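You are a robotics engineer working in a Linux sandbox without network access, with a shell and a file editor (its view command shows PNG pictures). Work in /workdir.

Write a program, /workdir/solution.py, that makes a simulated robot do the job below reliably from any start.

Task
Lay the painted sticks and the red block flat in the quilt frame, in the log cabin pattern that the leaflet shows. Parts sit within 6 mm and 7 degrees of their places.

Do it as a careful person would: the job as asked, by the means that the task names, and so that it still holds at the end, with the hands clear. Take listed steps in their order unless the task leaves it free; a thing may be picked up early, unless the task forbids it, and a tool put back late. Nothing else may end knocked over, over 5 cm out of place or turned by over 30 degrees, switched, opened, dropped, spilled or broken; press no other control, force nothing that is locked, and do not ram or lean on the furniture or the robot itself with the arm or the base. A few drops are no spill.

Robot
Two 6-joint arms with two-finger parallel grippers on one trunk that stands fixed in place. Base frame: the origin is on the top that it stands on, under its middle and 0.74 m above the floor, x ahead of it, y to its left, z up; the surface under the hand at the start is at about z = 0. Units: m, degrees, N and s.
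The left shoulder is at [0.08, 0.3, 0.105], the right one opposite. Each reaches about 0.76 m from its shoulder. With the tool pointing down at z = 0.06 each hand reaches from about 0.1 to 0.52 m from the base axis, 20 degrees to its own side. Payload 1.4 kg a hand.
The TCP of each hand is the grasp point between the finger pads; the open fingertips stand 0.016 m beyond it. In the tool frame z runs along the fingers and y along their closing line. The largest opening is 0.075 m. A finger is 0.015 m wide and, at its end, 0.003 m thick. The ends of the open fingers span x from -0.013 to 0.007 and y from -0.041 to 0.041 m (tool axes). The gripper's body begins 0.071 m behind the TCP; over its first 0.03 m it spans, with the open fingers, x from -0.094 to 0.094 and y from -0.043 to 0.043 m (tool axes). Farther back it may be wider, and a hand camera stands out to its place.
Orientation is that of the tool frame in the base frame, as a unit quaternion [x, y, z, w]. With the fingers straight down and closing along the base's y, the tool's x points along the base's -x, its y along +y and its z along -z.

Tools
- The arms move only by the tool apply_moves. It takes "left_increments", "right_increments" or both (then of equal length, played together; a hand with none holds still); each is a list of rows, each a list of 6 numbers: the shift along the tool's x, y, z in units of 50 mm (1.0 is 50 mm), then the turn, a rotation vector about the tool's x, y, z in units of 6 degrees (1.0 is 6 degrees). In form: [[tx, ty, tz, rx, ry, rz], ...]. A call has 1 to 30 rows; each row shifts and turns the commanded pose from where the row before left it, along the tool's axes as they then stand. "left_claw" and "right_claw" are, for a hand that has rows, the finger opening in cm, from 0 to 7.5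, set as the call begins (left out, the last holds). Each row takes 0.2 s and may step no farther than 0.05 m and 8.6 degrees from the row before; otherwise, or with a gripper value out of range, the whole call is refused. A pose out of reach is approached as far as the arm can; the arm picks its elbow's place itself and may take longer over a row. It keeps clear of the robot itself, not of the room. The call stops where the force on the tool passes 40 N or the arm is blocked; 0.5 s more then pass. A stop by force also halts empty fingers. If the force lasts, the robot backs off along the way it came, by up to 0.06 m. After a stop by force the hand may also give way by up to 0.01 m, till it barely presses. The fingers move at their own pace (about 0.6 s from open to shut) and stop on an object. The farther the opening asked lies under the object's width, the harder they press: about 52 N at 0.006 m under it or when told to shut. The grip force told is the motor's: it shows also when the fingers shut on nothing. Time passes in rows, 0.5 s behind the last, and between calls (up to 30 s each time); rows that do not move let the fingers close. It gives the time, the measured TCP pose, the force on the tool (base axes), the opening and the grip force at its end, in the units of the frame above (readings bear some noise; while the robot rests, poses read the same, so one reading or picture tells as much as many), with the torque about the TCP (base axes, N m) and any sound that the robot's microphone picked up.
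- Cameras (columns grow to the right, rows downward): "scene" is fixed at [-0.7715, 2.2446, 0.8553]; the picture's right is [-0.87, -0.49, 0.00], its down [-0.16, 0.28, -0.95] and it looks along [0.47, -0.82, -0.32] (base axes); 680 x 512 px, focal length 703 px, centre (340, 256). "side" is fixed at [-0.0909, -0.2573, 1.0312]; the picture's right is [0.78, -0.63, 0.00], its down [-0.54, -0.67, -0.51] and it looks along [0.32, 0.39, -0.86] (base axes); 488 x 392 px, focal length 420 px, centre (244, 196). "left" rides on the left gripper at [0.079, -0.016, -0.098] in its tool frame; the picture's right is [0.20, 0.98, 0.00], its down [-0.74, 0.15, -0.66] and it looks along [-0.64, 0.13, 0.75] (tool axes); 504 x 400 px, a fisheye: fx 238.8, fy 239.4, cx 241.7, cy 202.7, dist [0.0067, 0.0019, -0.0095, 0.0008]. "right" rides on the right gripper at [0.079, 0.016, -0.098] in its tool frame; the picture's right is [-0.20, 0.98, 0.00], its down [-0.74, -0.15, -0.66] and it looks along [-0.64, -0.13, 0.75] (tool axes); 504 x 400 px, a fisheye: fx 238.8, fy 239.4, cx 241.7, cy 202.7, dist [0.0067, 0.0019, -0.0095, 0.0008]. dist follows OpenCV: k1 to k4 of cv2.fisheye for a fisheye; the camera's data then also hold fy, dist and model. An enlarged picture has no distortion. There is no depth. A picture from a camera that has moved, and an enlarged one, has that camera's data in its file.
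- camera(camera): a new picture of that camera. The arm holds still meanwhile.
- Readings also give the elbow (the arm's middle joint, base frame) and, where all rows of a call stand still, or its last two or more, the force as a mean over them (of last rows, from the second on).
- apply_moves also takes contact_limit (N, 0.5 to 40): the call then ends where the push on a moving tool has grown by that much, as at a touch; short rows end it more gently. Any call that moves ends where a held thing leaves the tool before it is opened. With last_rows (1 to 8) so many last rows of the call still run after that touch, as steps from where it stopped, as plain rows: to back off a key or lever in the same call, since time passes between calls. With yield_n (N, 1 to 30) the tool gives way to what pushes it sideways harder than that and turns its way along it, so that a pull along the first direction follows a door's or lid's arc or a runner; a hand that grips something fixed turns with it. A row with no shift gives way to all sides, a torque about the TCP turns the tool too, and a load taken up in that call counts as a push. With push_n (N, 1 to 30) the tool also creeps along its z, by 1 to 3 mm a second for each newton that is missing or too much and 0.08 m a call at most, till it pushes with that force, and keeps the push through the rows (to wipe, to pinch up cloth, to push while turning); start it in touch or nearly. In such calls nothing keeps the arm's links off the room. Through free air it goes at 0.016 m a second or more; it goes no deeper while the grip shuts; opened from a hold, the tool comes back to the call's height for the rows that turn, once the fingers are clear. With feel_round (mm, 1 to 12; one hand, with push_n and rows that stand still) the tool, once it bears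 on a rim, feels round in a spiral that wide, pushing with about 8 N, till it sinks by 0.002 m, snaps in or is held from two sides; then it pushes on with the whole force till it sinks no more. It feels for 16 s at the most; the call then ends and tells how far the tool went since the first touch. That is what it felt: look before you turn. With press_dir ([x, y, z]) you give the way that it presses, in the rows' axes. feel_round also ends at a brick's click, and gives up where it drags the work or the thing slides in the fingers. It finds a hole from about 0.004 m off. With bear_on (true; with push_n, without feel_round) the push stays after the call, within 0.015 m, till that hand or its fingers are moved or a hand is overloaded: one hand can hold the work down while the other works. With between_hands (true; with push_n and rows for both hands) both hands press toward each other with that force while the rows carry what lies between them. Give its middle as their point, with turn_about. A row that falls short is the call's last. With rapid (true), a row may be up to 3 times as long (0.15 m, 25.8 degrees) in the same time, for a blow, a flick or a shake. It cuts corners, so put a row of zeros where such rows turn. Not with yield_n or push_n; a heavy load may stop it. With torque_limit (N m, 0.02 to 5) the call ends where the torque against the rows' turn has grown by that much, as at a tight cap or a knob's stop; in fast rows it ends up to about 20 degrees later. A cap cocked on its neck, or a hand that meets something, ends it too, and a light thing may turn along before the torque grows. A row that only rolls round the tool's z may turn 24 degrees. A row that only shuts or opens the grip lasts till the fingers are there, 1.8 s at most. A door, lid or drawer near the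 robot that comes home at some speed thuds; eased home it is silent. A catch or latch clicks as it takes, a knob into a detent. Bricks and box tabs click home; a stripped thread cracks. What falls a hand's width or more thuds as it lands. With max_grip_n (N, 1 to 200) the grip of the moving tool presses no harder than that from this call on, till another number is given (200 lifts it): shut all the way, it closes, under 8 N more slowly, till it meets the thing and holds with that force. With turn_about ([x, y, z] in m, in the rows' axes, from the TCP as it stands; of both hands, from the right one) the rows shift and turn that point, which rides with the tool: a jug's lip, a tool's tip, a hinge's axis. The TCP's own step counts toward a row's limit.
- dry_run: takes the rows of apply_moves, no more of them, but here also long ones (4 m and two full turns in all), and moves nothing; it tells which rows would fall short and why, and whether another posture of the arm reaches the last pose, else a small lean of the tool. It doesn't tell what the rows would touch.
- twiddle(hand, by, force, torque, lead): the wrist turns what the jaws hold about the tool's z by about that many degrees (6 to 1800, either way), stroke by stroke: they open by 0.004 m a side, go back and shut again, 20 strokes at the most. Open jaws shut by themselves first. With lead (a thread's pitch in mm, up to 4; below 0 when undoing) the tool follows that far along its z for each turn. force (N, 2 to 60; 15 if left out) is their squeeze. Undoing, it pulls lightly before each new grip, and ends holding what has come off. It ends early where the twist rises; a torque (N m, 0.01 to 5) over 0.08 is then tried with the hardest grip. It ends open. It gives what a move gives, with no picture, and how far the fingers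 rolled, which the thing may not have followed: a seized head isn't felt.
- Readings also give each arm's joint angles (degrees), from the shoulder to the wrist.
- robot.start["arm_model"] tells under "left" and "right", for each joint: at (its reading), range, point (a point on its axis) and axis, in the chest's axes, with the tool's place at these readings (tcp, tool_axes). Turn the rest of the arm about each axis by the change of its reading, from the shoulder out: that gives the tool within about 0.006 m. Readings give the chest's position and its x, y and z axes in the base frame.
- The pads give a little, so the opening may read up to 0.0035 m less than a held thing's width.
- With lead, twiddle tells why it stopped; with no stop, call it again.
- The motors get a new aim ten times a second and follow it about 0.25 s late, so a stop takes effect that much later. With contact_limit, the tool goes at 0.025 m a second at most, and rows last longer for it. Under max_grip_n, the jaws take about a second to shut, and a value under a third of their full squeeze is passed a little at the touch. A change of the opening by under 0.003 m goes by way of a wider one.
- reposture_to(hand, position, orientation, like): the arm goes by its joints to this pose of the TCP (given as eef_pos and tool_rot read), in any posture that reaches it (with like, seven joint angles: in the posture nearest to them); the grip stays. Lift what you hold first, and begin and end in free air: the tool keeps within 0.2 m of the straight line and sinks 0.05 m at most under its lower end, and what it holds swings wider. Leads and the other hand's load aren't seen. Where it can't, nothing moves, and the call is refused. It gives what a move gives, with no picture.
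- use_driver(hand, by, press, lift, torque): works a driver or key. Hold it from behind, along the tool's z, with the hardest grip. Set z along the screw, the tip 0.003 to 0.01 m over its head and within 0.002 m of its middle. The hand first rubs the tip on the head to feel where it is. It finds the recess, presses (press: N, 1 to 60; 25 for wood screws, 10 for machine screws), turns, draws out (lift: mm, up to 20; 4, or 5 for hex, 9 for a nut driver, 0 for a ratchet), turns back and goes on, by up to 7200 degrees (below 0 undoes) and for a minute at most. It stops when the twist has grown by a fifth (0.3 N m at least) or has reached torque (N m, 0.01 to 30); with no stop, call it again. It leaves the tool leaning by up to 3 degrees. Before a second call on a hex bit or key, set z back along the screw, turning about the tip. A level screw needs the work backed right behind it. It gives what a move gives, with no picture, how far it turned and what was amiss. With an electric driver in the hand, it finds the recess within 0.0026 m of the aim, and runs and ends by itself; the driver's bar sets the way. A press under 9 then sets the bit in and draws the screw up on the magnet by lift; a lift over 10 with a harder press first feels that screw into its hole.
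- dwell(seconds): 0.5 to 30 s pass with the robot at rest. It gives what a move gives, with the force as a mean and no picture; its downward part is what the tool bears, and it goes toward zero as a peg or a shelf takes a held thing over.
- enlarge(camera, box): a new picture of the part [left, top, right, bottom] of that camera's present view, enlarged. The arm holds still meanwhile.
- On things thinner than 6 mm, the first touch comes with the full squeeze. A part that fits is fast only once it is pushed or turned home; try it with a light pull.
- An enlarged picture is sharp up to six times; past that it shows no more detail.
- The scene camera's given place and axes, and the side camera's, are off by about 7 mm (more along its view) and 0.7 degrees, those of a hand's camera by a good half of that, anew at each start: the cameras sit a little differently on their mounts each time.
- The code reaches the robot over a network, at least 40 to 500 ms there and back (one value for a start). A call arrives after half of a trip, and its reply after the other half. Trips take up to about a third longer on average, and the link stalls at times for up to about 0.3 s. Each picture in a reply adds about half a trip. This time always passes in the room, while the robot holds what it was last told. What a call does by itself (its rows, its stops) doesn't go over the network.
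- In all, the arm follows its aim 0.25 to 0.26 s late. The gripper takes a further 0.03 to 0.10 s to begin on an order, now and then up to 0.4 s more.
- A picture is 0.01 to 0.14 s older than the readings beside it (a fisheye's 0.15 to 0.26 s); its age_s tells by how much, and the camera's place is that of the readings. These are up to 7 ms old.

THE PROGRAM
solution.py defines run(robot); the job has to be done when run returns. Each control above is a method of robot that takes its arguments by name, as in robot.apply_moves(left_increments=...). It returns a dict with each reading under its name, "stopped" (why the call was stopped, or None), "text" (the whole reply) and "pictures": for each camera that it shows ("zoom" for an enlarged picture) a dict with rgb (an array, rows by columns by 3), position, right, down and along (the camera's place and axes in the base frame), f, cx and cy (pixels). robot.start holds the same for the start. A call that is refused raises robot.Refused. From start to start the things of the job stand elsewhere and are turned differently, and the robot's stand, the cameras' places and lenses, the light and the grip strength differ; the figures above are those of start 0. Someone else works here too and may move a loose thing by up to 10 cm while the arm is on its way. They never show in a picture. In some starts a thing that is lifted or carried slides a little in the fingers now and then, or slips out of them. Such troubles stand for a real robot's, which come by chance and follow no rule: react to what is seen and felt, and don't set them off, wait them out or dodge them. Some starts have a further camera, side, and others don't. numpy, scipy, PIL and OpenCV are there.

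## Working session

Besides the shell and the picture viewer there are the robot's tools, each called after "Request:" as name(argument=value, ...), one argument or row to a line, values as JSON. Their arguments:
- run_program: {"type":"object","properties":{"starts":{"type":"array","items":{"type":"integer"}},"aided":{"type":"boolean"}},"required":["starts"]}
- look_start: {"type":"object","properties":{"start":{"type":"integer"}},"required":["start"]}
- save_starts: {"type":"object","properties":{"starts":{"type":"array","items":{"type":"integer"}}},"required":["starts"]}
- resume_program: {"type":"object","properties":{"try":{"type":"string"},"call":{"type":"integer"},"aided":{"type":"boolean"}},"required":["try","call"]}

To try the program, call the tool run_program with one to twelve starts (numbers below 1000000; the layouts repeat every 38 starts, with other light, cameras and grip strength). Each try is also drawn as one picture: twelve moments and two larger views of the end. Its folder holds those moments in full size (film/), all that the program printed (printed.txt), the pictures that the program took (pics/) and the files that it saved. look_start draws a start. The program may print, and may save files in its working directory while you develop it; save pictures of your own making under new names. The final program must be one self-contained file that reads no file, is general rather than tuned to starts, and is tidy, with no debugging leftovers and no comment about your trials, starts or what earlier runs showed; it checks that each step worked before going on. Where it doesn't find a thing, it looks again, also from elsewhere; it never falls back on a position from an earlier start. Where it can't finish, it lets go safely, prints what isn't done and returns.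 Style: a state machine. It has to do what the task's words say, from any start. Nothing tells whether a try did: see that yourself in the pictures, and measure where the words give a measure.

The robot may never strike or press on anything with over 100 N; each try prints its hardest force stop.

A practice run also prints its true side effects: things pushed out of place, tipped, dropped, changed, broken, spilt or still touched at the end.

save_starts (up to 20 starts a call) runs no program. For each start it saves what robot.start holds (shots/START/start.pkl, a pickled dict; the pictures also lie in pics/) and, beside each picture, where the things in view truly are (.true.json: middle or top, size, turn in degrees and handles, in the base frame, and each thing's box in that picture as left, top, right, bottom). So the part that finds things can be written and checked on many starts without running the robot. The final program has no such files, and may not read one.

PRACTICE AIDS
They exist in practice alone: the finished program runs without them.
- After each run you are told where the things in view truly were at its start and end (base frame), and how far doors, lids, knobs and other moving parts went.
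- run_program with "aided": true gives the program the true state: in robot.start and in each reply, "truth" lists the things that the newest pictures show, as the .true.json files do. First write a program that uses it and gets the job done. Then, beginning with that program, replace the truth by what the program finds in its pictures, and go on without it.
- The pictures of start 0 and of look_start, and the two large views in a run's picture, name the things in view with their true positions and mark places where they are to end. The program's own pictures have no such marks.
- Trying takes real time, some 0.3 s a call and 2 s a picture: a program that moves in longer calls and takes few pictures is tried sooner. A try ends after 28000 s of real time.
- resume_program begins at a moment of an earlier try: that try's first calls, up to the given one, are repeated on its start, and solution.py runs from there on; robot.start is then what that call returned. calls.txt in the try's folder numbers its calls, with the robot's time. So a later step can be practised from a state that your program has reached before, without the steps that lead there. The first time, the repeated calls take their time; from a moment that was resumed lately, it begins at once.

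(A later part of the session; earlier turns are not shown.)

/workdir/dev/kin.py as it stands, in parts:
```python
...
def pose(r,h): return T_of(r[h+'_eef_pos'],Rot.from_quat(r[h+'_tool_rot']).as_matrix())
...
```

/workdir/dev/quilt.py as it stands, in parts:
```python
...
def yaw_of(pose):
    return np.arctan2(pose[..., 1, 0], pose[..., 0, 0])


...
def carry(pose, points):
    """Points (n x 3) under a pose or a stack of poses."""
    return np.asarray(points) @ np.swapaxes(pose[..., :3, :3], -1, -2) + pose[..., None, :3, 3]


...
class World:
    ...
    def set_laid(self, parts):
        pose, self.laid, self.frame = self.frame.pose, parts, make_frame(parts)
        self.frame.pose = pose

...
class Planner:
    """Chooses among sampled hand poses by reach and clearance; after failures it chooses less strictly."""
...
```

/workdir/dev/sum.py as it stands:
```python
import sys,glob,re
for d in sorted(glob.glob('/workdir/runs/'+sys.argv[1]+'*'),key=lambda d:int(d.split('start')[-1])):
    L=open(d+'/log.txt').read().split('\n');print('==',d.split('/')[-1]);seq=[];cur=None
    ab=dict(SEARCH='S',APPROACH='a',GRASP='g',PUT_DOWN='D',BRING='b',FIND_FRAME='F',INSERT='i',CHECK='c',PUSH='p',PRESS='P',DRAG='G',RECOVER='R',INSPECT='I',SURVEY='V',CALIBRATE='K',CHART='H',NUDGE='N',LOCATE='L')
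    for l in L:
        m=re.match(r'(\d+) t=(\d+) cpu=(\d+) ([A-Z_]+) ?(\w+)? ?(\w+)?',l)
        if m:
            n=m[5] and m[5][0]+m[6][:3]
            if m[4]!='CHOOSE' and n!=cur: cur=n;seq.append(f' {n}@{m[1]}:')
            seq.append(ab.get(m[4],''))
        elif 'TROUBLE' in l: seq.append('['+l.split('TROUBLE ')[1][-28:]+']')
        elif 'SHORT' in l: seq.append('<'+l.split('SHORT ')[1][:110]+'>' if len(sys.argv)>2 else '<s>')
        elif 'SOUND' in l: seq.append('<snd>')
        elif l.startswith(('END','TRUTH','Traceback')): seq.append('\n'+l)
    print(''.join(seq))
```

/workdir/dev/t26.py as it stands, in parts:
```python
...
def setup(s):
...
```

```bash
cd /workdir/dev; cat t31.py; python - <<'E'
from t26 import *
for s,n in [(2,'short blue stick'),(13,'short purple stick'),(1,'short blue stick')]:
    w=setup(s);P=Planner(w,lambda a:None)
    for a in w.arms: a.link_solids=lambda q:[]
    p=next(p for p in w.parts if p.name==n)
    for q in w.parts[:w.parts.index(p)]: w.set_laid(w.laid+[q])
    print(s,p.pose[:3,3]*1e3,yaw_of(p.pose)/DEG,[t.pose[:2,3]*1e3 for t in w.trays])
    try:
        a,t=P.tug(p);print(a.hand,carry(t,[(0,0,TIP)])[:,0]*1e3,t[:,:3,2])
    except Trouble as e: print(e)
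E
```

```text
from t26 import *
for s in (0,4,11,21,37):
    w=setup(s);P=Planner(w)
    for a in w.arms: a.link_solids=lambda q:[]
    for p in w.parts:
        if p.pose is not None:
            for k in range(3):
                a=min(w.arms,key=lambda a:np.linalg.norm(p.pose[:2,3]-a.kinematics.base));v=p.pose[:2,3]-a.kinematics.base;r=np.linalg.norm(v)
                if r<.5:break
                hb,bc=grasps(p,False);c=min((P.pick_costs(a,p,p.pose@hb)[0]+bc).min() for a in w.arms)
                if np.isfinite(c):
                    if k: print('    ok r %.0f c %.0f'%(r*1e3,c))
                    break
                t0=time.time()
                try: a,T=P.tug(p)
                except Trouble: print(s,p.name,'FAIL');break
                tips=carry(T,[(0,0,TIP)])[:,0]
                print(s,p.name,'r %.0f'%(r*1e3),'tip-c',(tips[0]-p.pose[:3,3])*1e3,'move',(tips[-1]-tips[0])[:2]*1e3,'pitch',np.arccos(-T[:,2,2])/DEG,'roll %.0f'%(a.model.readings_for(T[0])[5]/DEG),'%.1fs'%(time.time()-t0))
                p.pose=shift(*(tips[-1]-tips[0]))@p.pose
        w.set_laid(w.laid+[p])
2 [ 431. -198.    9.] 0.0 [array([351., -50.]), array([351., 530.])]
right [[ 431.   -198.      9.  ]
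 [ 428.   -203.2     9.  ]
 [ 425.   -208.39    9.  ]
 [ 422.   -213.59    9.  ]
 [ 419.   -218.78    9.  ]
 [ 416.   -223.98    9.  ]] [[ 0.  0. -1.]
 [ 0.  0. -1.]
 [ 0.  0. -1.]
 [ 0.  0. -1.]
 [ 0.  0. -1.]
 [ 0.  0. -1.]]
13 [ 186. -160.    9.] 90.0 [array([ 351., -187.]), array([351., 393.])]
left [[ 186. -160.    9.]
 [ 180. -160.    9.]
 [ 174. -160.    9.]
 [ 168. -160.    9.]
 [ 162. -160.    9.]
 [ 156. -160.    9.]] [[ 0.07 -0.27 -0.96]
 [ 0.04 -0.13 -0.99]
 [ 0.03 -0.14 -0.99]
 [ 0.03 -0.14 -0.99]
 [ 0.03 -0.14 -0.99]
 [ 0.03 -0.14 -0.99]]
1 [ 300. -170.   14.] 1.0 [array([ 351., -281.]), array([351., 299.])]
right [[ 290.35 -153.29   14.  ]
 [ 293.35 -158.49   14.  ]
 [ 296.35 -163.69   14.  ]
 [ 299.35 -168.88   14.  ]
 [ 302.35 -174.08   14.  ]
 [ 305.35 -179.27   14.  ]] [[ 0.  0. -1.]
 [ 0.  0. -1.]
 [ 0.  0. -1.]
 [ 0.  0. -1.]
 [ 0.  0. -1.]
 [ 0.  0. -1.]]
```

```bash
cd /workdir; grep -h "cpu=" runs/019_start9/log.txt | tail -1; python dev/sum.py 019 | cut -c1-700; du -sh runs; df -h . | tail -1; free -m
```

```text
770 t=1825 cpu=128 FINISH red block 
== 019_start9
VKH lbla@92:agDagbicpc sbla@141:agbicpc lwhi@177:agDagbicpc swhi@225:agbicpcpc lblu@265:agDagbicpc sblu@315:agbicpc lbei@349:agbicpc sbei@378:agbicpc lpur@410:agDagbicPcpc spur@466:agbicpc lpin@503:agDagbicpc spin@550:agbicpc ltea@585:aagbicpc stea@617:agbicpc lyel@648:agDagbicpc syel@694:agDagbicpc rblo@742:agbiPc
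END 772 1832.0 laid 17 troubles 0
TRUTH n 15 worst mm/deg/tilt [2.5 1.  0. ]
== 019_start39
VKH lbla@98:agDagbicpc sbla@157:agbicpc lwhi@194:agDagbicpc swhi@242:agbicpc lblu@275:agDagbicpc sblu@328:agbicpc lbei@368:agbicpc sbei@406:agbicpc lpur@438:aS[it is not to be seen]RS[it is not to be seen]RS[it is not to be seen]RS[it is not to be seen]RS[it is not to be seen]RS[it is not to be seen]RS[it is not to be seen]RS[it is not to be seen]R
END 800 1720.5 laid 8 troubles 8
TRUTH n 15 worst mm/deg/tilt [559.  81.   4.]
== 019_start40
VKH lbla@98:agbicpc sbla@134:agbicpc lwhi@166:agbicpc swhi@199:agbicpc lblu@231:ag[the fingers did not get it]Raagbicpc sblu@273:ag[ngers came down on something]RagDagbF<snd>bi[frame does not show below it]Rbi[frame does not show below it]RbFbi[ arm stays 7 mm off its mark]RD[pose is now the measured one]RS[it is not to be seen]RS[it is not to be seen]RS
END 450 970.5 laid 5 troubles 8
TRUTH n 15 worst mm/deg/tilt [510.3  87.   90. ]
== 019_start41
VKH lbla@94:agbicpc sbla@142:agDagbicpc lwhi@199:agbicpc swhi@227:agDagbicpc lblu@278:agbicpc sblu@319:agbicpc lbei@355:agbicpc sbei@386:agbicpc lpur@420:agbicpc spur@458:agbicpc lpin@497:agbicpc spin@531:agbicpc ltea@571:agbicpc stea@613:agDagbicpc lyel@662:agbic<s>pcpc syel@701:agbicp[ngers came down on something]Rcpc rblo@747:aag[the fingers did not get it]RaGag[ngers came down on something]Rag[the fingers did not get it]RaGG
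END 822 1492.4 laid 16 troubles 4
TRUTH n 15 worst mm/deg/tilt [454.7  29.    0. ]
== 019_start43
VKH lbla@99:agDagbicpc sbla@154:agbicpc lwhi@192:agbicpc swhi@227:agbicpcpc lblu@268:agDagbicpc sblu@321:agbicacPcpcGcpc lbei@394:agbicpc sbei@430:agbicpcpc lpur@472:ag<s>[t arm fell short of its mark]Rag<s>[t arm fell short of its mark]Rag<s>[t arm fell short of its mark]Rag<s>[t arm fell short of its mark]Rag<s>[t arm fell short of its mark]Rag<s>[t arm fell short of its mark]Rag<s>[t arm fell short of its mark]Rag<s>[t arm fell short of its mark]Rag<s>[t arm fell short of its mark]
END 549 1165.6 laid 8 troubles 9
TRUTH n 15 worst mm/deg/tilt [584.4  86.   90. ]
== 019_start46
VKH lbla@90:agDagbicpcpc sbla@155:agbicpc lwhi@194:agbicpc swhi@225:agbicpc lblu@255:agDagbicpc sblu@307:agbicpc lbei@345:agbicpc sbei@379:agbicpc lpur@416:agbicpc spur@452:agbicpc lpin@490:agbicpc spin@526:agbicpc ltea@555:agbicpcpc stea@597:agbicpc lyel@633:agbicpc syel@666:agDagbicpc rblo@717:agbDaagbi[it did not go down]Rbi[it did not go down]Rbi[it did not go down]RDaagbi[its first end did not dip in]Rbi[it did not go down]R
END 841 1776.9 laid 16 troubles 5
TRUTH n 15 worst mm/deg/tilt [38.3 33.   6. ]
== 019_start48
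VKH lbla@88:agbicpc sbla@119:agDagbicpc lwhi@162:agDagbicpc swhi@206:agDagbicpc lblu@251:ag[the fingers did not get it]Raagbicpc sblu@298:ag[the fingers did not get it]RaagDagbicpc lbei@354:agbicpc sbei@384:agbicpc lpur@414:agbicpc spur@446:agbicpc lpin@481:agbicpc spin@514:agDagbicpc ltea@585:agbicpc stea@616:agDagbicpc lyel@660:agbicpc syel@692:GagDagbicpc rblo@750:agbDaagbDaagbDaagbDaagbD
END 839 1669.8 laid 16 troubles 2
TRUTH n 15 worst mm/deg/tilt [303.  12.   0.]
== 019_start51
VKH lbla@92:agDagDagDagDagDagDagDagDagD
END 332 463.9 laid 0 troubles 0
TRUTH n 15 worst mm/deg/tilt [505.7  87.    0. ]
3.5G	runs
/dev/vda        252G  5.0G   77G   7% /
               total        used        free      shared  buff/cache   available
Mem:            3987         353        3551          13         310        3633
Swap:              0           0           0
```

Request:
run_program(
  starts=[39,40,41,43,46,48,51,38,42,44,49,53],
  aided=true,
)

```text
start 39: the program ran to its end; ended at 1472 s after 1070 calls; force stops 0; side effects: none; picture: runs/020_start39/film.png
truly, at the start (base frame, m): quilt frame middle [0.213, 0.009, 0.01], turned 94.0 degrees; red block middle [0.117, 0.205, 0.009], turned -154.0 degrees; short yellow stick middle [0.38, 0.125, 0.009], turned 66.0 degrees; long yellow stick middle [0.589, 0.42, 0.009], turned -167.0 degrees; short teal stick middle [0.133, -0.233, 0.009], turned 130.0 degrees; long teal stick middle [0.482, 0.085, 0.009], turned 132.0 degrees; short pink stick middle [0.334, 0.51, 0.009], turned -14.0 degrees; long pink stick middle [0.284, 0.267, 0.014], turned -100.0 degrees; short purple stick middle [0.249, -0.271, 0.014], turned -169.0 degrees; long purple stick middle [0.384, -0.065, 0.009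], turned 113.0 degrees; short beige stick middle [0.272, 0.335, 0.014], turned 0.0 degrees; long beige stick middle [0.439, 0.209, 0.014], turned -156.0 degrees; short blue stick middle [0.3, -0.17, 0.014], turned 1.0 degrees; long blue stick middle [0.41, -0.37, 0.014], turned 0.0 degrees; short white stick middle [0.29, 0.385, 0.014], turned 0.0 degrees; long white stick middle [0.401, 0.285, 0.014], turned 0.0 degrees
truly, at the end (base frame, m): quilt frame middle [0.213, 0.009, 0.01], turned 94.0 degrees; red block middle [0.117, 0.205, 0.009], turned -154.0 degrees; short yellow stick middle [0.38, 0.125, 0.009], turned 66.0 degrees; long yellow stick middle [0.589, 0.42, 0.009], turned -167.0 degrees; short teal stick middle [0.133, -0.233, 0.009], turned 130.0 degrees; long teal stick middle [0.185, 0.007, 0.02], turned 95.0 degrees; short pink stick middle [0.215, -0.037, 0.02], turned -176.0 degrees; long pink stick middle [0.259, 0.005, 0.02], turned -86.0 degrees; short purple stick middle [0.219, 0.056, 0.02], turned -176.0 degrees; long purple stick middle [0.166, 0.005, 0.02], turned 94.0 degrees; short beige stick middle [0.216, -0.055, 0.02], turned 4.0 degrees; long beige stick middle [0.277, 0.006, 0.02], turned 94.0 degrees; short blue stick middle [0.218, 0.074, 0.02], turned -176.0 degrees; long blue stick middle [0.149, 0.005, 0.02], turned 94.0 degrees; short white stick middle [0.218, -0.072, 0.02], turned 4.0 degrees; long white stick middle [0.295, 0.006, 0.02], turned -86.0 degrees
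long teal stick: it does not show clearly in the fingers
short teal stick: the left arm has no free way
short teal stick: the left arm has no free way
short teal stick: the left arm has no free way
short teal stick: the left arm fell short of its mark
short teal stick: the left arm fell short of its mark
short teal stick: the right arm fell short of its mark
short teal stick: the right arm has no free way
short teal stick: the right arm fell short of its mark
short teal stick: the right arm has no free way

start 40: the program ran to its end; ended at 1597 s after 976 calls; force stops 0; side effects: none; picture: runs/020_start40/film.png
truly, at the start (base frame, m): quilt frame middle [0.368, 0.24, 0.01], turned 167.0 degrees; red block middle [0.568, 0.566, 0.009], turned 169.0 degrees; short yellow stick middle [0.223, 0.736, 0.009], turned 173.0 degrees; long yellow stick middle [0.347, 0.756, 0.009], turned 79.0 degrees; short teal stick middle [0.299, -0.139, 0.014], turned 92.0 degrees; long teal stick middle [0.446, 0.03, 0.014], turned 0.0 degrees; short pink stick middle [0.182, 0.258, 0.009], turned 83.0 degrees; long pink stick middle [0.317, 0.637, 0.014], turned 151.0 degrees; short purple stick middle [0.114, 0.088, 0.009], turned 89.0 degrees; long purple stick middle [0.428, -0.02, 0.014], turned 0.0 degrees; short beige stick middle [0.315, 0.575, 0.014], turned 174.0 degrees; long beige stick middle [0.419, 0.485, 0.014], turned 0.0 degrees; short blue stick middle [0.431, -0.198, 0.009], turned 0.0 degrees; long blue stick middle [0.41, -0.12, 0.014], turned 0.0 degrees; short white stick middle [0.124, 0.53, 0.009], turned 109.0 degrees; long white stick middle [0.401, 0.535, 0.014], turned 0.0 degrees
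truly, at the end (base frame, m): quilt frame middle [0.368, 0.24, 0.01], turned 167.0 degrees; red block middle [0.369, 0.242, 0.02], turned 77.0 degrees; short yellow stick middle [0.361, 0.212, 0.02], turned -12.0 degrees; long yellow stick middle [0.394, 0.226, 0.02], turned 76.0 degrees; short teal stick middle [0.384, 0.266, 0.02], turned 167.0 degrees; long teal stick middle [0.341, 0.248, 0.02], turned 77.0 degrees; short pink stick middle [0.357, 0.195, 0.02], turned 168.0 degrees; long pink stick middle [0.411, 0.222, 0.02], turned -104.0 degrees; short purple stick middle [0.386, 0.283, 0.02], turned 167.0 degrees; long purple stick middle [0.324, 0.251, 0.02], turned -103.0 degrees; short beige stick middle [0.355, 0.177, 0.02], turned 167.0 degrees; long beige stick middle [0.429, 0.217, 0.02], turned -103.0 degrees; short blue stick middle [0.392, 0.3, 0.02], turned 167.0 degrees; long blue stick middle [0.306, 0.253, 0.02], turned 77.0 degrees; short white stick middle [0.351, 0.16, 0.02], turned -13.0 degrees; long white stick middle [0.446, 0.214, 0.02], turned -103.0 degrees
long blue stick: it does not show clearly in the fingers
short blue stick: the fingers came down on something
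short blue stick: the fingers came down on something
short yellow stick: it does not show clearly in the fingers
red block: it does not show clearly in the fingers
All parts lie in the frame.

start 41: the program ran to its end; ended at 1372 s after 912 calls; force stops 0; side effects: none; picture: runs/020_start41/film.png
truly, at the start (base frame, m): quilt frame middle [0.252, 0.303, 0.01], turned -90.0 degrees; red block middle [0.588, 0.597, 0.009], turned 30.0 degrees; short yellow stick middle [0.202, 0.481, 0.014], turned -96.0 degrees; long yellow stick middle [0.254, 0.544, 0.014], turned 153.0 degrees; short teal stick middle [0.42, -0.164, 0.009], turned 27.0 degrees; long teal stick middle [0.407, 0.102, 0.014], turned -1.0 degrees; short pink stick middle [0.079, 0.584, 0.009], turned 161.0 degrees; long pink stick middle [0.242, 0.692, 0.014], turned -7.0 degrees; short purple stick middle [0.104, 0.167, 0.009], turned -105.0 degrees; long purple stick middle [0.388, 0.052, 0.014], turned -1.0 degrees; short beige stick middle [0.222, 0.635, 0.014], turned 0.0 degrees; long beige stick middle [0.389, 0.502, 0.014], turned 14.0 degrees; short blue stick middle [0.241, 0.055, 0.014], turned -1.0 degrees; long blue stick middle [0.368, -0.047, 0.014], turned -1.0 degrees; short white stick middle [0.292, 0.798, 0.009], turned -31.0 degrees; long white stick middle [0.351, 0.585, 0.014], turned 0.0 degrees
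truly, at the end (base frame, m): quilt frame middle [0.252, 0.303, 0.01], turned -90.0 degrees; red block middle [0.251, 0.304, 0.02], turned 2.0 degrees; short yellow stick middle [0.254, 0.275, 0.02], turned -180.0 degrees; long yellow stick middle [0.281, 0.292, 0.02], turned 90.0 degrees; short teal stick middle [0.259, 0.331, 0.02], turned 0.0 degrees; long teal stick middle [0.223, 0.304, 0.02], turned -90.0 degrees; short pink stick middle [0.251, 0.256, 0.02], turned 0.0 degrees; long pink stick middle [0.298, 0.292, 0.02], turned -90.0 degrees; short purple stick middle [0.259, 0.349, 0.02], turned 0.0 degrees; long purple stick middle [0.205, 0.303, 0.02], turned -90.0 degrees; short beige stick middle [0.251, 0.239, 0.02], turned 0.0 degrees; long beige stick middle [0.316, 0.295, 0.02], turned -90.0 degrees; short blue stick middle [0.26, 0.367, 0.02], turned 0.0 degrees; long blue stick middle [0.188, 0.302, 0.02], turned 90.0 degrees; short white stick middle [0.253, 0.221, 0.02], turned -180.0 degrees; long white stick middle [0.333, 0.294, 0.02], turned 90.0 degrees
short teal stick: it does not show clearly in the fingers
short teal stick: it does not show clearly in the fingers
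long yellow stick: it does not show clearly in the fingers
short yellow stick: it does not show clearly in the fingers
short yellow stick: the fingers came down on something
red block: it does not show clearly in the fingers
All parts lie in the frame.

start 43: the program ran to its end; ended at 1762 s after 981 calls; force stops 0; side effects: none; picture: runs/020_start43/film.png
truly, at the start (base frame, m): quilt frame middle [0.209, 0.096, 0.01], turned -10.0 degrees; red block middle [0.479, 0.153, 0.009], turned 155.0 degrees; short yellow stick middle [0.482, 0.583, 0.009], turned 32.0 degrees; long yellow stick middle [0.443, 0.276, 0.014], turned -69.0 degrees; short teal stick middle [0.533, -0.198, 0.009], turned -96.0 degrees; long teal stick middle [0.446, -0.12, 0.014], turned 0.0 degrees; short pink stick middle [0.271, 0.367, 0.014], turned -21.0 degrees; long pink stick middle [0.35, 0.27, 0.014], turned 163.0 degrees; short purple stick middle [0.118, -0.168, 0.009], turned 70.0 degrees; long purple stick middle [0.428, -0.17, 0.014], turned 0.0 degrees; short beige stick middle [0.158, 0.414, 0.009], turned 96.0 degrees; long beige stick middle [0.29, 0.455, 0.014], turned 3.0 degrees; short blue stick middle [0.259, -0.236, 0.014], turned 105.0 degrees; long blue stick middle [0.457, 0.034, 0.009], turned 101.0 degrees; short white stick middle [0.32, 0.609, 0.009], turned 153.0 degrees; long white stick middle [0.459, 0.412, 0.014], turned -74.0 degrees
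truly, at the end (base frame, m): quilt frame middle [0.209, 0.096, 0.01], turned -10.0 degrees; red block middle [0.208, 0.097, 0.02], turned 170.0 degrees; short yellow stick middle [0.203, 0.07, 0.02], turned -8.0 degrees; long yellow stick middle [0.233, 0.081, 0.02], turned -100.0 degrees; short teal stick middle [0.222, 0.123, 0.02], turned -11.0 degrees; long teal stick middle [0.181, 0.099, 0.02], turned -100.0 degrees; short pink stick middle [0.2, 0.051, 0.02], turned -10.0 degrees; long pink stick middle [0.251, 0.079, 0.02], turned 80.0 degrees; short purple stick middle [0.226, 0.14, 0.02], turned 170.0 degrees; long purple stick middle [0.164, 0.104, 0.02], turned 80.0 degrees; short beige stick middle [0.197, 0.033, 0.02], turned -10.0 degrees; long beige stick middle [0.271, 0.077, 0.02], turned -100.0 degrees; short blue stick middle [0.228, 0.158, 0.02], turned -10.0 degrees; long blue stick middle [0.146, 0.106, 0.02], turned 80.0 degrees; short white stick middle [0.195, 0.016, 0.02], turned -10.0 degrees; long white stick middle [0.288, 0.073, 0.02], turned -100.0 degrees
short pink stick: it does not show clearly in the fingers
long teal stick: the fingers came down on something
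short teal stick: it does not show clearly in the fingers
short teal stick: it does not show clearly in the fingers
long yellow stick: it does not show clearly in the fingers
short yellow stick: it does not show clearly in the fingers
All parts lie in the frame.

start 46: the program ran to its end; ended at 1600 s after 919 calls; force stops 0; side effects: none; picture: runs/020_start46/film.png
truly, at the start (base frame, m): quilt frame middle [0.282, 0.226, 0.01], turned -90.0 degrees; red block middle [0.214, 0.702, 0.009], turned -136.0 degrees; short yellow stick middle [0.634, 0.551, 0.009], turned -39.0 degrees; long yellow stick middle [0.496, 0.357, 0.009], turned 119.0 degrees; short teal stick middle [0.233, -0.16, 0.014], turned -13.0 degrees; long teal stick middle [0.413, 0.04, 0.014], turned 91.0 degrees; short pink stick middle [0.236, 0.452, 0.014], turned -160.0 degrees; long pink stick middle [0.364, 0.475, 0.014], turned -17.0 degrees; short purple stick middle [0.263, -0.12, 0.014], turned 0.0 degrees; long purple stick middle [0.45, 0.247, 0.009], turned 48.0 degrees; short beige stick middle [0.511, 0.726, 0.009], turned -166.0 degrees; long beige stick middle [0.353, 0.362, 0.009], turned -1.0 degrees; short blue stick middle [0.281, -0.02, 0.014], turned 0.0 degrees; long blue stick middle [0.464, -0.241, 0.009], turned 30.0 degrees; short white stick middle [0.29, 0.635, 0.014], turned 0.0 degrees; long white stick middle [0.385, 0.549, 0.014], turned 179.0 degrees
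truly, at the end (base frame, m): quilt frame middle [0.282, 0.226, 0.01], turned -90.0 degrees; red block middle [0.282, 0.224, 0.02], turned 0.0 degrees; short yellow stick middle [0.282, 0.197, 0.02], turned 0.0 degrees; long yellow stick middle [0.311, 0.215, 0.02], turned 90.0 degrees; short teal stick middle [0.292, 0.255, 0.02], turned 0.0 degrees; long teal stick middle [0.253, 0.226, 0.02], turned 90.0 degrees; short pink stick middle [0.281, 0.18, 0.02], turned -180.0 degrees; long pink stick middle [0.328, 0.216, 0.02], turned -90.0 degrees; short purple stick middle [0.292, 0.272, 0.02], turned 0.0 degrees; long purple stick middle [0.236, 0.225, 0.02], turned -90.0 degrees; short beige stick middle [0.281, 0.162, 0.02], turned -180.0 degrees; long beige stick middle [0.346, 0.219, 0.02], turned -90.0 degrees; short blue stick middle [0.29, 0.29, 0.02], turned 0.0 degrees; long blue stick middle [0.218, 0.225, 0.02], turned 90.0 degrees; short white stick middle [0.282, 0.144, 0.02], turned 0.0 degrees; long white stick middle [0.364, 0.218, 0.02], turned 90.0 degrees
long black stick: it came down on something
long black stick: it did not go down
short purple stick: it does not show clearly in the fingers
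long teal stick: it does not show clearly in the fingers
short teal stick: it does not show clearly in the fingers
long yellow stick: it does not show clearly in the fingers
short yellow stick: it does not show clearly in the fingers
All parts lie in the frame.

start 48: the program ran to its end; ended at 2153 s after 1370 calls; force stops 0; side effects: none; picture: runs/020_start48/film.png
truly, at the start (base frame, m): quilt frame middle [0.328, 0.299, 0.01], turned -90.0 degrees; red block middle [0.135, 0.485, 0.009], turned -19.0 degrees; short yellow stick middle [0.555, 0.695, 0.009], turned -36.0 degrees; long yellow stick middle [0.245, 0.6, 0.014], turned -171.0 degrees; short teal stick middle [0.335, -0.206, 0.009], turned -33.0 degrees; long teal stick middle [0.446, 0.08, 0.014], turned 0.0 degrees; short pink stick middle [0.141, 0.396, 0.009], turned 134.0 degrees; long pink stick middle [0.421, 0.663, 0.014], turned -110.0 degrees; short purple stick middle [0.105, -0.042, 0.009], turned 91.0 degrees; long purple stick middle [0.409, -0.106, 0.014], turned -176.0 degrees; short beige stick middle [0.07, 0.575, 0.009], turned 47.0 degrees; long beige stick middle [0.483, 0.315, 0.009], turned -82.0 degrees; short blue stick middle [0.429, 0.164, 0.009], turned 1.0 degrees; long blue stick middle [0.41, -0.07, 0.014], turned 0.0 degrees; short white stick middle [0.4, 0.543, 0.014], turned 174.0 degrees; long white stick middle [0.481, 0.778, 0.009], turned 23.0 degrees
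truly, at the end (base frame, m): quilt frame middle [0.328, 0.299, 0.01], turned -90.0 degrees; red block middle [0.33, 0.301, 0.036], turned 106.0 degrees; short yellow stick middle [0.328, 0.272, 0.02], turned -177.0 degrees; long yellow stick middle [0.357, 0.292, 0.02], turned 90.0 degrees; short teal stick middle [0.336, 0.327, 0.02], turned 180.0 degrees; long teal stick middle [0.3, 0.298, 0.02], turned 90.0 degrees; short pink stick middle [0.327, 0.252, 0.02], turned 0.0 degrees; long pink stick middle [0.375, 0.288, 0.02], turned 90.0 degrees; short purple stick middle [0.338, 0.345, 0.02], turned 180.0 degrees; long purple stick middle [0.282, 0.299, 0.02], turned -90.0 degrees; short beige stick middle [0.329, 0.235, 0.02], turned 0.0 degrees; long beige stick middle [0.392, 0.291, 0.02], turned 90.0 degrees; short blue stick middle [0.337, 0.363, 0.02], turned 0.0 degrees; long blue stick middle [0.264, 0.299, 0.02], turned 90.0 degrees; short white stick middle [0.328, 0.217, 0.02], turned 180.0 degrees; long white stick middle [0.41, 0.289, 0.02], turned -90.0 degrees
short teal stick: it does not show clearly in the fingers
short teal stick: it does not show clearly in the fingers
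long yellow stick: it does not show clearly in the fingers
short yellow stick: it does not show clearly in the fingers
red block: it does not show in the frame
red block: it is not to be seen
red block: it is not to be seen
red block: it is not to be seen
red block: it is not to be seen
red block: it is not to be seen
red block: it is not to be seen
red block: it is not to be seen
red block: it is not to be seen

start 51: the program ran to its end; ended at 1413 s after 913 calls; force stops 0; side effects: none; picture: runs/020_start51/film.png
truly, at the start (base frame, m): quilt frame middle [0.217, 0.103, 0.01], turned 93.0 degrees; red block middle [0.493, 0.137, 0.009], turned 54.0 degrees; short yellow stick middle [0.433, 0.037, 0.009], turned 40.0 degrees; long yellow stick middle [0.399, 0.577, 0.009], turned -92.0 degrees; short teal stick middle [0.265, -0.288, 0.014], turned 85.0 degrees; long teal stick middle [0.305, -0.066, 0.014], turned -174.0 degrees; short pink stick middle [0.309, 0.288, 0.014], turned 142.0 degrees; long pink stick middle [0.428, 0.444, 0.014], turned 143.0 degrees; short purple stick middle [0.186, -0.16, 0.009], turned 90.0 degrees; long purple stick middle [0.435, -0.165, 0.014], turned -1.0 degrees; short beige stick middle [0.415, 0.283, 0.014], turned -156.0 degrees; long beige stick middle [0.291, 0.566, 0.009], turned -1.0 degrees; short blue stick middle [0.288, -0.163, 0.014], turned -1.0 degrees; long blue stick middle [0.416, -0.264, 0.014], turned -1.0 degrees; short white stick middle [0.29, 0.485, 0.014], turned 0.0 degrees; long white stick middle [0.401, 0.385, 0.014], turned 0.0 degrees
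truly, at the end (base frame, m): quilt frame middle [0.218, 0.103, 0.01], turned 93.0 degrees; red block middle [0.216, 0.105, 0.02], turned 3.0 degrees; short yellow stick middle [0.218, 0.074, 0.02], turned 4.0 degrees; long yellow stick middle [0.246, 0.095, 0.02], turned 93.0 degrees; short teal stick middle [0.223, 0.132, 0.02], turned 3.0 degrees; long teal stick middle [0.189, 0.1, 0.02], turned -87.0 degrees; short pink stick middle [0.222, 0.057, 0.02], turned -177.0 degrees; long pink stick middle [0.264, 0.096, 0.02], turned 93.0 degrees; short purple stick middle [0.225, 0.15, 0.02], turned -177.0 degrees; long purple stick middle [0.171, 0.099, 0.02], turned 93.0 degrees; short beige stick middle [0.22, 0.039, 0.02], turned -177.0 degrees; long beige stick middle [0.282, 0.099, 0.02], turned -87.0 degrees; short blue stick middle [0.222, 0.167, 0.02], turned 3.0 degrees; long blue stick middle [0.154, 0.1, 0.02], turned 93.0 degrees; short white stick middle [0.222, 0.021, 0.02], turned 3.0 degrees; long white stick middle [0.3, 0.099, 0.02], turned -87.0 degrees
short purple stick: it does not show clearly in the fingers
long teal stick: it does not show clearly in the fingers
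long teal stick: it does not show clearly in the fingers
short teal stick: it does not show clearly in the fingers
short yellow stick: it does not show clearly in the fingers
All parts lie in the frame.

start 38: the program ran to its end; ended at 1908 s after 1185 calls; force stops 0; side effects: none; picture: runs/020_start38/film.png
truly, at the start (base frame, m): quilt frame middle [0.278, 0.299, 0.01], turned 15.0 degrees; red block middle [0.662, 0.561, 0.009], turned -133.0 degrees; short yellow stick middle [0.645, 0.752, 0.009], turned 139.0 degrees; long yellow stick middle [0.462, 0.353, 0.009], turned 122.0 degrees; short teal stick middle [0.152, -0.077, 0.009], turned 176.0 degrees; long teal stick middle [0.494, 0.282, 0.009], turned 160.0 degrees; short pink stick middle [0.281, 0.514, 0.014], turned 106.0 degrees; long pink stick middle [0.114, 0.531, 0.009], turned 40.0 degrees; short purple stick middle [0.239, -0.082, 0.014], turned 33.0 degrees; long purple stick middle [0.367, -0.149, 0.009], turned -176.0 degrees; short beige stick middle [0.507, 0.845, 0.009], turned -14.0 degrees; long beige stick middle [0.441, 0.529, 0.014], turned -33.0 degrees; short blue stick middle [0.122, 0.043, 0.009], turned -106.0 degrees; long blue stick middle [0.41, -0.07, 0.014], turned 0.0 degrees; short white stick middle [0.29, 0.685, 0.014], turned 0.0 degrees; long white stick middle [0.277, 0.619, 0.014], turned 175.0 degrees
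truly, at the end (base frame, m): quilt frame middle [0.278, 0.299, 0.01], turned 15.0 degrees; red block middle [0.669, 0.561, 0.009], turned -132.0 degrees; short yellow stick middle [0.287, 0.274, 0.02], turned -162.0 degrees; long yellow stick middle [0.309, 0.297, 0.02], turned 105.0 degrees; short teal stick middle [0.278, 0.329, 0.02], turned -165.0 degrees; long teal stick middle [0.25, 0.292, 0.02], turned 105.0 degrees; short pink stick middle [0.289, 0.254, 0.02], turned 15.0 degrees; long pink stick middle [0.325, 0.304, 0.02], turned -75.0 degrees; short purple stick middle [0.274, 0.346, 0.02], turned 15.0 degrees; long purple stick middle [0.233, 0.288, 0.02], turned 105.0 degrees; short beige stick middle [0.294, 0.237, 0.02], turned 15.0 degrees; long beige stick middle [0.342, 0.308, 0.02], turned -75.0 degrees; short blue stick middle [0.272, 0.364, 0.02], turned 15.0 degrees; long blue stick middle [0.217, 0.282, 0.02], turned -75.0 degrees; short white stick middle [0.299, 0.221, 0.02], turned 15.0 degrees; long white stick middle [0.36, 0.311, 0.02], turned -75.0 degrees
short beige stick: it is not to be seen
long purple stick: it does not show clearly in the fingers
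short teal stick: it does not show clearly in the fingers
long yellow stick: it does not show clearly in the fingers
short yellow stick: it does not show clearly in the fingers
short yellow stick: it does not show clearly in the fingers
red block: no hand can get at it
red block: no hand can get at it

start 42: the program ran to its end; ended at 1419 s after 876 calls; force stops 0; side effects: none; picture: runs/020_start42/film.png
truly, at the start (base frame, m): quilt frame middle [0.315, 0.26, 0.01], turned -91.0 degrees; red block middle [0.233, 0.511, 0.014], turned 89.0 degrees; short yellow stick middle [0.087, 0.461, 0.009], turned -8.0 degrees; long yellow stick middle [0.278, 0.44, 0.014], turned -98.0 degrees; short teal stick middle [0.165, 0.164, 0.009], turned -96.0 degrees; long teal stick middle [0.424, 0.035, 0.014], turned 61.0 degrees; short pink stick middle [0.472, 0.297, 0.009], turned 38.0 degrees; long pink stick middle [0.614, 0.601, 0.009], turned -98.0 degrees; short purple stick middle [0.263, -0.12, 0.014], turned 0.0 degrees; long purple stick middle [0.325, -0.004, 0.014], turned -4.0 degrees; short beige stick middle [0.389, 0.53, 0.014], turned -172.0 degrees; long beige stick middle [0.426, 0.436, 0.014], turned -166.0 degrees; short blue stick middle [0.442, 0.116, 0.009], turned -1.0 degrees; long blue stick middle [0.441, -0.084, 0.014], turned 121.0 degrees; short white stick middle [0.293, 0.583, 0.014], turned 101.0 degrees; long white stick middle [0.338, 0.743, 0.009], turned -168.0 degrees
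truly, at the end (base frame, m): quilt frame middle [0.315, 0.26, 0.01], turned -91.0 degrees; red block middle [0.314, 0.258, 0.02], turned 179.0 degrees; short yellow stick middle [0.313, 0.231, 0.02], turned 179.0 degrees; long yellow stick middle [0.343, 0.249, 0.02], turned 89.0 degrees; short teal stick middle [0.325, 0.288, 0.02], turned -1.0 degrees; long teal stick middle [0.286, 0.259, 0.02], turned 89.0 degrees; short pink stick middle [0.315, 0.213, 0.02], turned -1.0 degrees; long pink stick middle [0.361, 0.251, 0.02], turned 89.0 degrees; short purple stick middle [0.324, 0.306, 0.02], turned -1.0 degrees; long purple stick middle [0.268, 0.26, 0.02], turned -91.0 degrees; short beige stick middle [0.313, 0.196, 0.02], turned 179.0 degrees; long beige stick middle [0.379, 0.25, 0.02], turned 89.0 degrees; short blue stick middle [0.325, 0.324, 0.02], turned -1.0 degrees; long blue stick middle [0.251, 0.26, 0.02], turned 89.0 degrees; short white stick middle [0.313, 0.178, 0.02], turned -1.0 degrees; long white stick middle [0.396, 0.25, 0.02], turned 89.0 degrees
long pink stick: it does not show clearly in the fingers
short teal stick: it does not show clearly in the fingers
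long yellow stick: it does not show clearly in the fingers
short yellow stick: it does not show clearly in the fingers
All parts lie in the frame.

start 44: the program ran to its end; ended at 2010 s after 1334 calls; force stops 0; side effects: none; picture: runs/020_start44/film.png
truly, at the start (base frame, m): quilt frame middle [0.308, 0.214, 0.01], turned -90.0 degrees; red block middle [0.311, 0.721, 0.009], turned 78.0 degrees; short yellow stick middle [0.568, 0.541, 0.009], turned -78.0 degrees; long yellow stick middle [0.605, 0.67, 0.009], turned 146.0 degrees; short teal stick middle [0.425, -0.325, 0.009], turned -92.0 degrees; long teal stick middle [0.407, 0.068, 0.009], turned 169.0 degrees; short pink stick middle [0.265, 0.39, 0.014], turned -177.0 degrees; long pink stick middle [0.458, 0.58, 0.014], turned -177.0 degrees; short purple stick middle [0.368, 0.02, 0.014], turned -175.0 degrees; long purple stick middle [0.119, -0.073, 0.009], turned 85.0 degrees; short beige stick middle [0.271, 0.458, 0.014], turned -1.0 degrees; long beige stick middle [0.442, 0.449, 0.014], turned 68.0 degrees; short blue stick middle [0.135, 0.066, 0.009], turned -116.0 degrees; long blue stick middle [0.359, -0.172, 0.014], turned 179.0 degrees; short white stick middle [0.29, 0.585, 0.014], turned 0.0 degrees; long white stick middle [0.14, 0.417, 0.009], turned -94.0 degrees
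truly, at the end (base frame, m): quilt frame middle [0.308, 0.213, 0.01], turned -90.0 degrees; red block middle [0.311, 0.215, 0.028], turned -1.0 degrees; short yellow stick middle [0.309, 0.185, 0.02], turned 2.0 degrees; long yellow stick middle [0.336, 0.204, 0.02], turned 89.0 degrees; short teal stick middle [0.316, 0.242, 0.02], turned 180.0 degrees; long teal stick middle [0.279, 0.212, 0.02], turned 90.0 degrees; short pink stick middle [0.306, 0.167, 0.02], turned 180.0 degrees; long pink stick middle [0.354, 0.206, 0.02], turned 90.0 degrees; short purple stick middle [0.316, 0.26, 0.02], turned 180.0 degrees; long purple stick middle [0.262, 0.212, 0.02], turned 90.0 degrees; short beige stick middle [0.306, 0.15, 0.02], turned 0.0 degrees; long beige stick middle [0.372, 0.206, 0.02], turned -90.0 degrees; short blue stick middle [0.318, 0.277, 0.02], turned 0.0 degrees; long blue stick middle [0.244, 0.213, 0.02], turned -90.0 degrees; short white stick middle [0.307, 0.132, 0.02], turned 0.0 degrees; long white stick middle [0.39, 0.204, 0.02], turned -90.0 degrees
short purple stick: it does not show clearly in the fingers
long pink stick: the fingers shut to 0 mm, which is not its width
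short teal stick: it does not show clearly in the fingers
short teal stick: it does not show clearly in the fingers
long yellow stick: it does not show clearly in the fingers
short yellow stick: it does not show clearly in the fingers
short yellow stick: it does not show clearly in the fingers
red block: it does not show in the frame
red block: it is not to be seen
red block: it is not to be seen
red block: it is not to be seen
red block: it is not to be seen
red block: it is not to be seen
red block: it is not to be seen
red block: it is not to be seen

start 49: the program ran to its end; ended at 1848 s after 1015 calls; force stops 0; side effects: none; picture: runs/020_start49/film.png
truly, at the start (base frame, m): quilt frame middle [0.311, 0.288, 0.01], turned -88.0 degrees; red block middle [0.48, 0.294, 0.009], turned -173.0 degrees; short yellow stick middle [0.149, 0.392, 0.009], turned 133.0 degrees; long yellow stick middle [0.39, 0.524, 0.014], turned 88.0 degrees; short teal stick middle [0.142, 0.112, 0.009], turned -154.0 degrees; long teal stick middle [0.483, 0.199, 0.009], turned -176.0 degrees; short pink stick middle [0.321, 0.614, 0.014], turned 121.0 degrees; long pink stick middle [0.425, 0.513, 0.014], turned 85.0 degrees; short purple stick middle [0.252, -0.099, 0.014], turned 148.0 degrees; long purple stick middle [0.445, 0.086, 0.014], turned 86.0 degrees; short beige stick middle [0.073, 0.493, 0.009], turned 92.0 degrees; long beige stick middle [0.611, 0.62, 0.009], turned 79.0 degrees; short blue stick middle [0.291, 0.03, 0.014], turned 2.0 degrees; long blue stick middle [0.419, -0.1, 0.014], turned 172.0 degrees; short white stick middle [0.591, 0.767, 0.009], turned 20.0 degrees; long white stick middle [0.282, 0.799, 0.009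], turned 15.0 degrees
truly, at the end (base frame, m): quilt frame middle [0.311, 0.288, 0.01], turned -88.0 degrees; red block middle [0.313, 0.29, 0.02], turned -178.0 degrees; short yellow stick middle [0.311, 0.261, 0.02], turned 6.0 degrees; long yellow stick middle [0.34, 0.282, 0.02], turned -88.0 degrees; short teal stick middle [0.317, 0.317, 0.02], turned 2.0 degrees; long teal stick middle [0.282, 0.287, 0.02], turned -88.0 degrees; short pink stick middle [0.311, 0.242, 0.02], turned 2.0 degrees; long pink stick middle [0.357, 0.282, 0.02], turned -88.0 degrees; short purple stick middle [0.317, 0.335, 0.02], turned -178.0 degrees; long purple stick middle [0.264, 0.287, 0.02], turned -88.0 degrees; short beige stick middle [0.312, 0.224, 0.02], turned 2.0 degrees; long beige stick middle [0.375, 0.283, 0.02], turned -88.0 degrees; short blue stick middle [0.317, 0.353, 0.02], turned 2.0 degrees; long blue stick middle [0.247, 0.285, 0.02], turned 92.0 degrees; short white stick middle [0.314, 0.207, 0.02], turned 2.0 degrees; long white stick middle [0.392, 0.283, 0.02], turned -88.0 degrees
short white stick: the fingers came down on something
long beige stick: it does not show clearly in the fingers
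short teal stick: it does not show clearly in the fingers
long yellow stick: it does not show clearly in the fingers
short yellow stick: the left arm fell short of its mark
short yellow stick: the left arm has no free way
short yellow stick: it does not show clearly in the fingers
short yellow stick: it does not show clearly in the fingers
All parts lie in the frame.

start 53: the program ran to its end; ended at 1698 s after 1001 calls; force stops 0; side effects: none; picture: runs/020_start53/film.png
truly, at the start (base frame, m): quilt frame middle [0.312, 0.218, 0.01], turned -93.0 degrees; red block middle [0.635, 0.667, 0.009], turned -33.0 degrees; short yellow stick middle [0.164, 0.308, 0.009], turned 126.0 degrees; long yellow stick middle [0.422, 0.434, 0.014], turned -169.0 degrees; short teal stick middle [0.301, -0.203, 0.014], turned -2.0 degrees; long teal stick middle [0.429, -0.061, 0.014], turned 45.0 degrees; short pink stick middle [0.435, 0.721, 0.009], turned 12.0 degrees; long pink stick middle [0.26, 0.426, 0.014], turned 120.0 degrees; short purple stick middle [0.263, -0.17, 0.014], turned 0.0 degrees; long purple stick middle [0.482, 0.092, 0.009], turned -47.0 degrees; short beige stick middle [0.272, 0.535, 0.014], turned 0.0 degrees; long beige stick middle [0.487, 0.258, 0.009], turned -61.0 degrees; short blue stick middle [0.094, -0.095, 0.009], turned 95.0 degrees; long blue stick middle [0.41, -0.17, 0.014], turned 0.0 degrees; short white stick middle [0.29, 0.585, 0.014], turned 0.0 degrees; long white stick middle [0.228, 0.654, 0.009], turned -154.0 degrees
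truly, at the end (base frame, m): quilt frame middle [0.312, 0.218, 0.01], turned -93.0 degrees; red block middle [0.31, 0.218, 0.02], turned 177.0 degrees; short yellow stick middle [0.31, 0.189, 0.02], turned -3.0 degrees; long yellow stick middle [0.337, 0.209, 0.02], turned 90.0 degrees; short teal stick middle [0.324, 0.246, 0.02], turned -3.0 degrees; long teal stick middle [0.283, 0.217, 0.02], turned 87.0 degrees; short pink stick middle [0.309, 0.171, 0.02], turned -3.0 degrees; long pink stick middle [0.357, 0.205, 0.02], turned 87.0 degrees; short purple stick middle [0.323, 0.263, 0.02], turned 177.0 degrees; long purple stick middle [0.265, 0.218, 0.02], turned -93.0 degrees; short beige stick middle [0.307, 0.154, 0.02], turned -3.0 degrees; long beige stick middle [0.375, 0.205, 0.02], turned -93.0 degrees; short blue stick middle [0.325, 0.281, 0.02], turned 177.0 degrees; long blue stick middle [0.248, 0.221, 0.02], turned 87.0 degrees; short white stick middle [0.307, 0.136, 0.02], turned -3.0 degrees; long white stick middle [0.393, 0.205, 0.02], turned 87.0 degrees
short black stick: its first end did not dip in
short purple stick: it does not show clearly in the fingers
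long teal stick: a pose is out of the right arm's reach
short teal stick: it does not show clearly in the fingers
short teal stick: it does not show clearly in the fingers
long yellow stick: it does not show clearly in the fingers
short yellow stick: it does not show clearly in the fingers
red block: it does not show clearly in the fingers
All parts lie in the frame.
```

```bash
cd /workdir; python dev/sum.py 020 | sed -E 's/ [a-z]{4}@[0-9]+:(agD)?agbicpc\b//g' | cut -c1-900
```

```text
== 020_start38
VKH swhi@247:aSagbicpc sbei@446:S[it is not to be seen]RSGSGagDagbicpc syel@984:GGGGagDagbicpc rblo@1102:GGGGGGGG[no hand can get at it]RG[no hand can get at it]R
END 1184 1907.9 laid 16 troubles 3
TRUTH n 15 worst mm/deg/tilt [470.8  33.    0. ]
== 020_start39
VKH lbla@121:aagDagbicpc sbla@189:aSagbicpc stea@762:G[the left arm has no free way]RG[the left arm has no free way]RG[the left arm has no free way]RG<s>[t arm fell short of its mark]RG<s>[t arm fell short of its mark]Rag<s>[t arm fell short of its mark]Rag[he right arm has no free way]Ra<s>g<s>[t arm fell short of its mark]Rag[he right arm has no free way]
END 1069 1464.7 laid 13 troubles 9
TRUTH n 15 worst mm/deg/tilt [544.1  81.    0. ]
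== 020_start40
VKH sblu@337:ag[ngers came down on something]Rag[ngers came down on something]RagDagbicpc rblo@870:agDagbDagbDagbiPc
END 975 1596.1 laid 17 troubles 2
TRUTH n 15 worst mm/deg/tilt [2.2 1.  0. ]
== 020_start41
VKH<s> syel@798:agbicp[ngers came down on something]Rcpc rblo@851:agDagbiPc
END 911 1371.8 laid 17 troubles 1
TRUTH n 15 worst mm/deg/tilt [2.5 2.  0. ]
== 020_start42
VKH lpin@554:GagDagbicpc rblo@836:agbiPc
END 875 1418.6 laid 17 troubles 0
TRUTH n 15 worst mm/deg/tilt [2.2 0.  0. ]
== 020_start43
VKH ltea@650:ag[ngers came down on something]Raagbicpc stea@718:aGaaGaGagDagbicpc syel@886:agbicpcpc rblo@940:agbiPc
END 980 1760.8 laid 17 troubles 1
TRUTH n 15 worst mm/deg/tilt [2. 2. 0.]
== 020_start44
VKH lpin@559:ag[0 mm, which is not its width]Raagbicpc lyel@771:GagDagbicpc rblo@914:agbiPc[t does not show in the frame]RS[it is not to be seen]RS[it is not to be seen]RS[it is not to be seen]RS[it is not to be seen]RS[it is not to be seen]RS[it is not to be seen]RS[it is not to be seen]
END 1333 2009.3 laid 16 troubles 9
TRUTH n 15 worst mm/deg/tilt [ 8.7  2.  33. ]
== 020_start46
VKH lbla@120:agbiD[it came down on something]Rbi[it did not go down]Rbicpc lpin@581:agbicpcpc syel@810:aagDagbicpc rblo@878:agbiPc
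END 918 1599.0 laid 17 troubles 2
TRUTH n 15 worst mm/deg/tilt [2.5 0.  0. ]
== 020_start48
VKH spin@584:Gagbicpc syel@816:GagDagbicpc rblo@892:agbiPc[t does not show in the frame]RS[it is not to be seen]RS[it is not to be seen]RS[it is not to be seen]RS[it is not to be seen]RS[it is not to be seen]RS[it is not to be seen]RS[it is not to be seen]RS[it is not to be seen]
END 1369 2152.8 laid 16 troubles 9
TRUTH n 15 worst mm/deg/tilt [16.1 16.  53. ]
== 020_start49
VKH swhi@255:Sag[ngers came down on something]RagDagbicpc syel@847:ag<s>[t arm fell short of its mark]Rag[the left arm has no free way]RagDagbicpc rblo@973:agbiPc
END 1014 1847.2 laid 17 troubles 3
TRUTH n 15 worst mm/deg/tilt [2.8 4.  0. ]
== 020_start51
VKH spur@514:GagDagbicpc rblo@870:agbiPc
END 912 1412.6 laid 17 troubles 0
TRUTH n 15 worst mm/deg/tilt [ 2.8  1.  90. ]
== 020_start53
VKH sbla@162:agbi[its first end did not dip in]Rbicpc sblu@354:agbicpcpc ltea@671:agbi[out of the right arm's reach]Rcpc lyel@784:agbicpcGcpc rblo@926:GagDagbiPc
END 1000 1697.6 laid 17 troubles 2
TRUTH n 15 worst mm/deg/tilt [ 2.9  3.  90. ]
```

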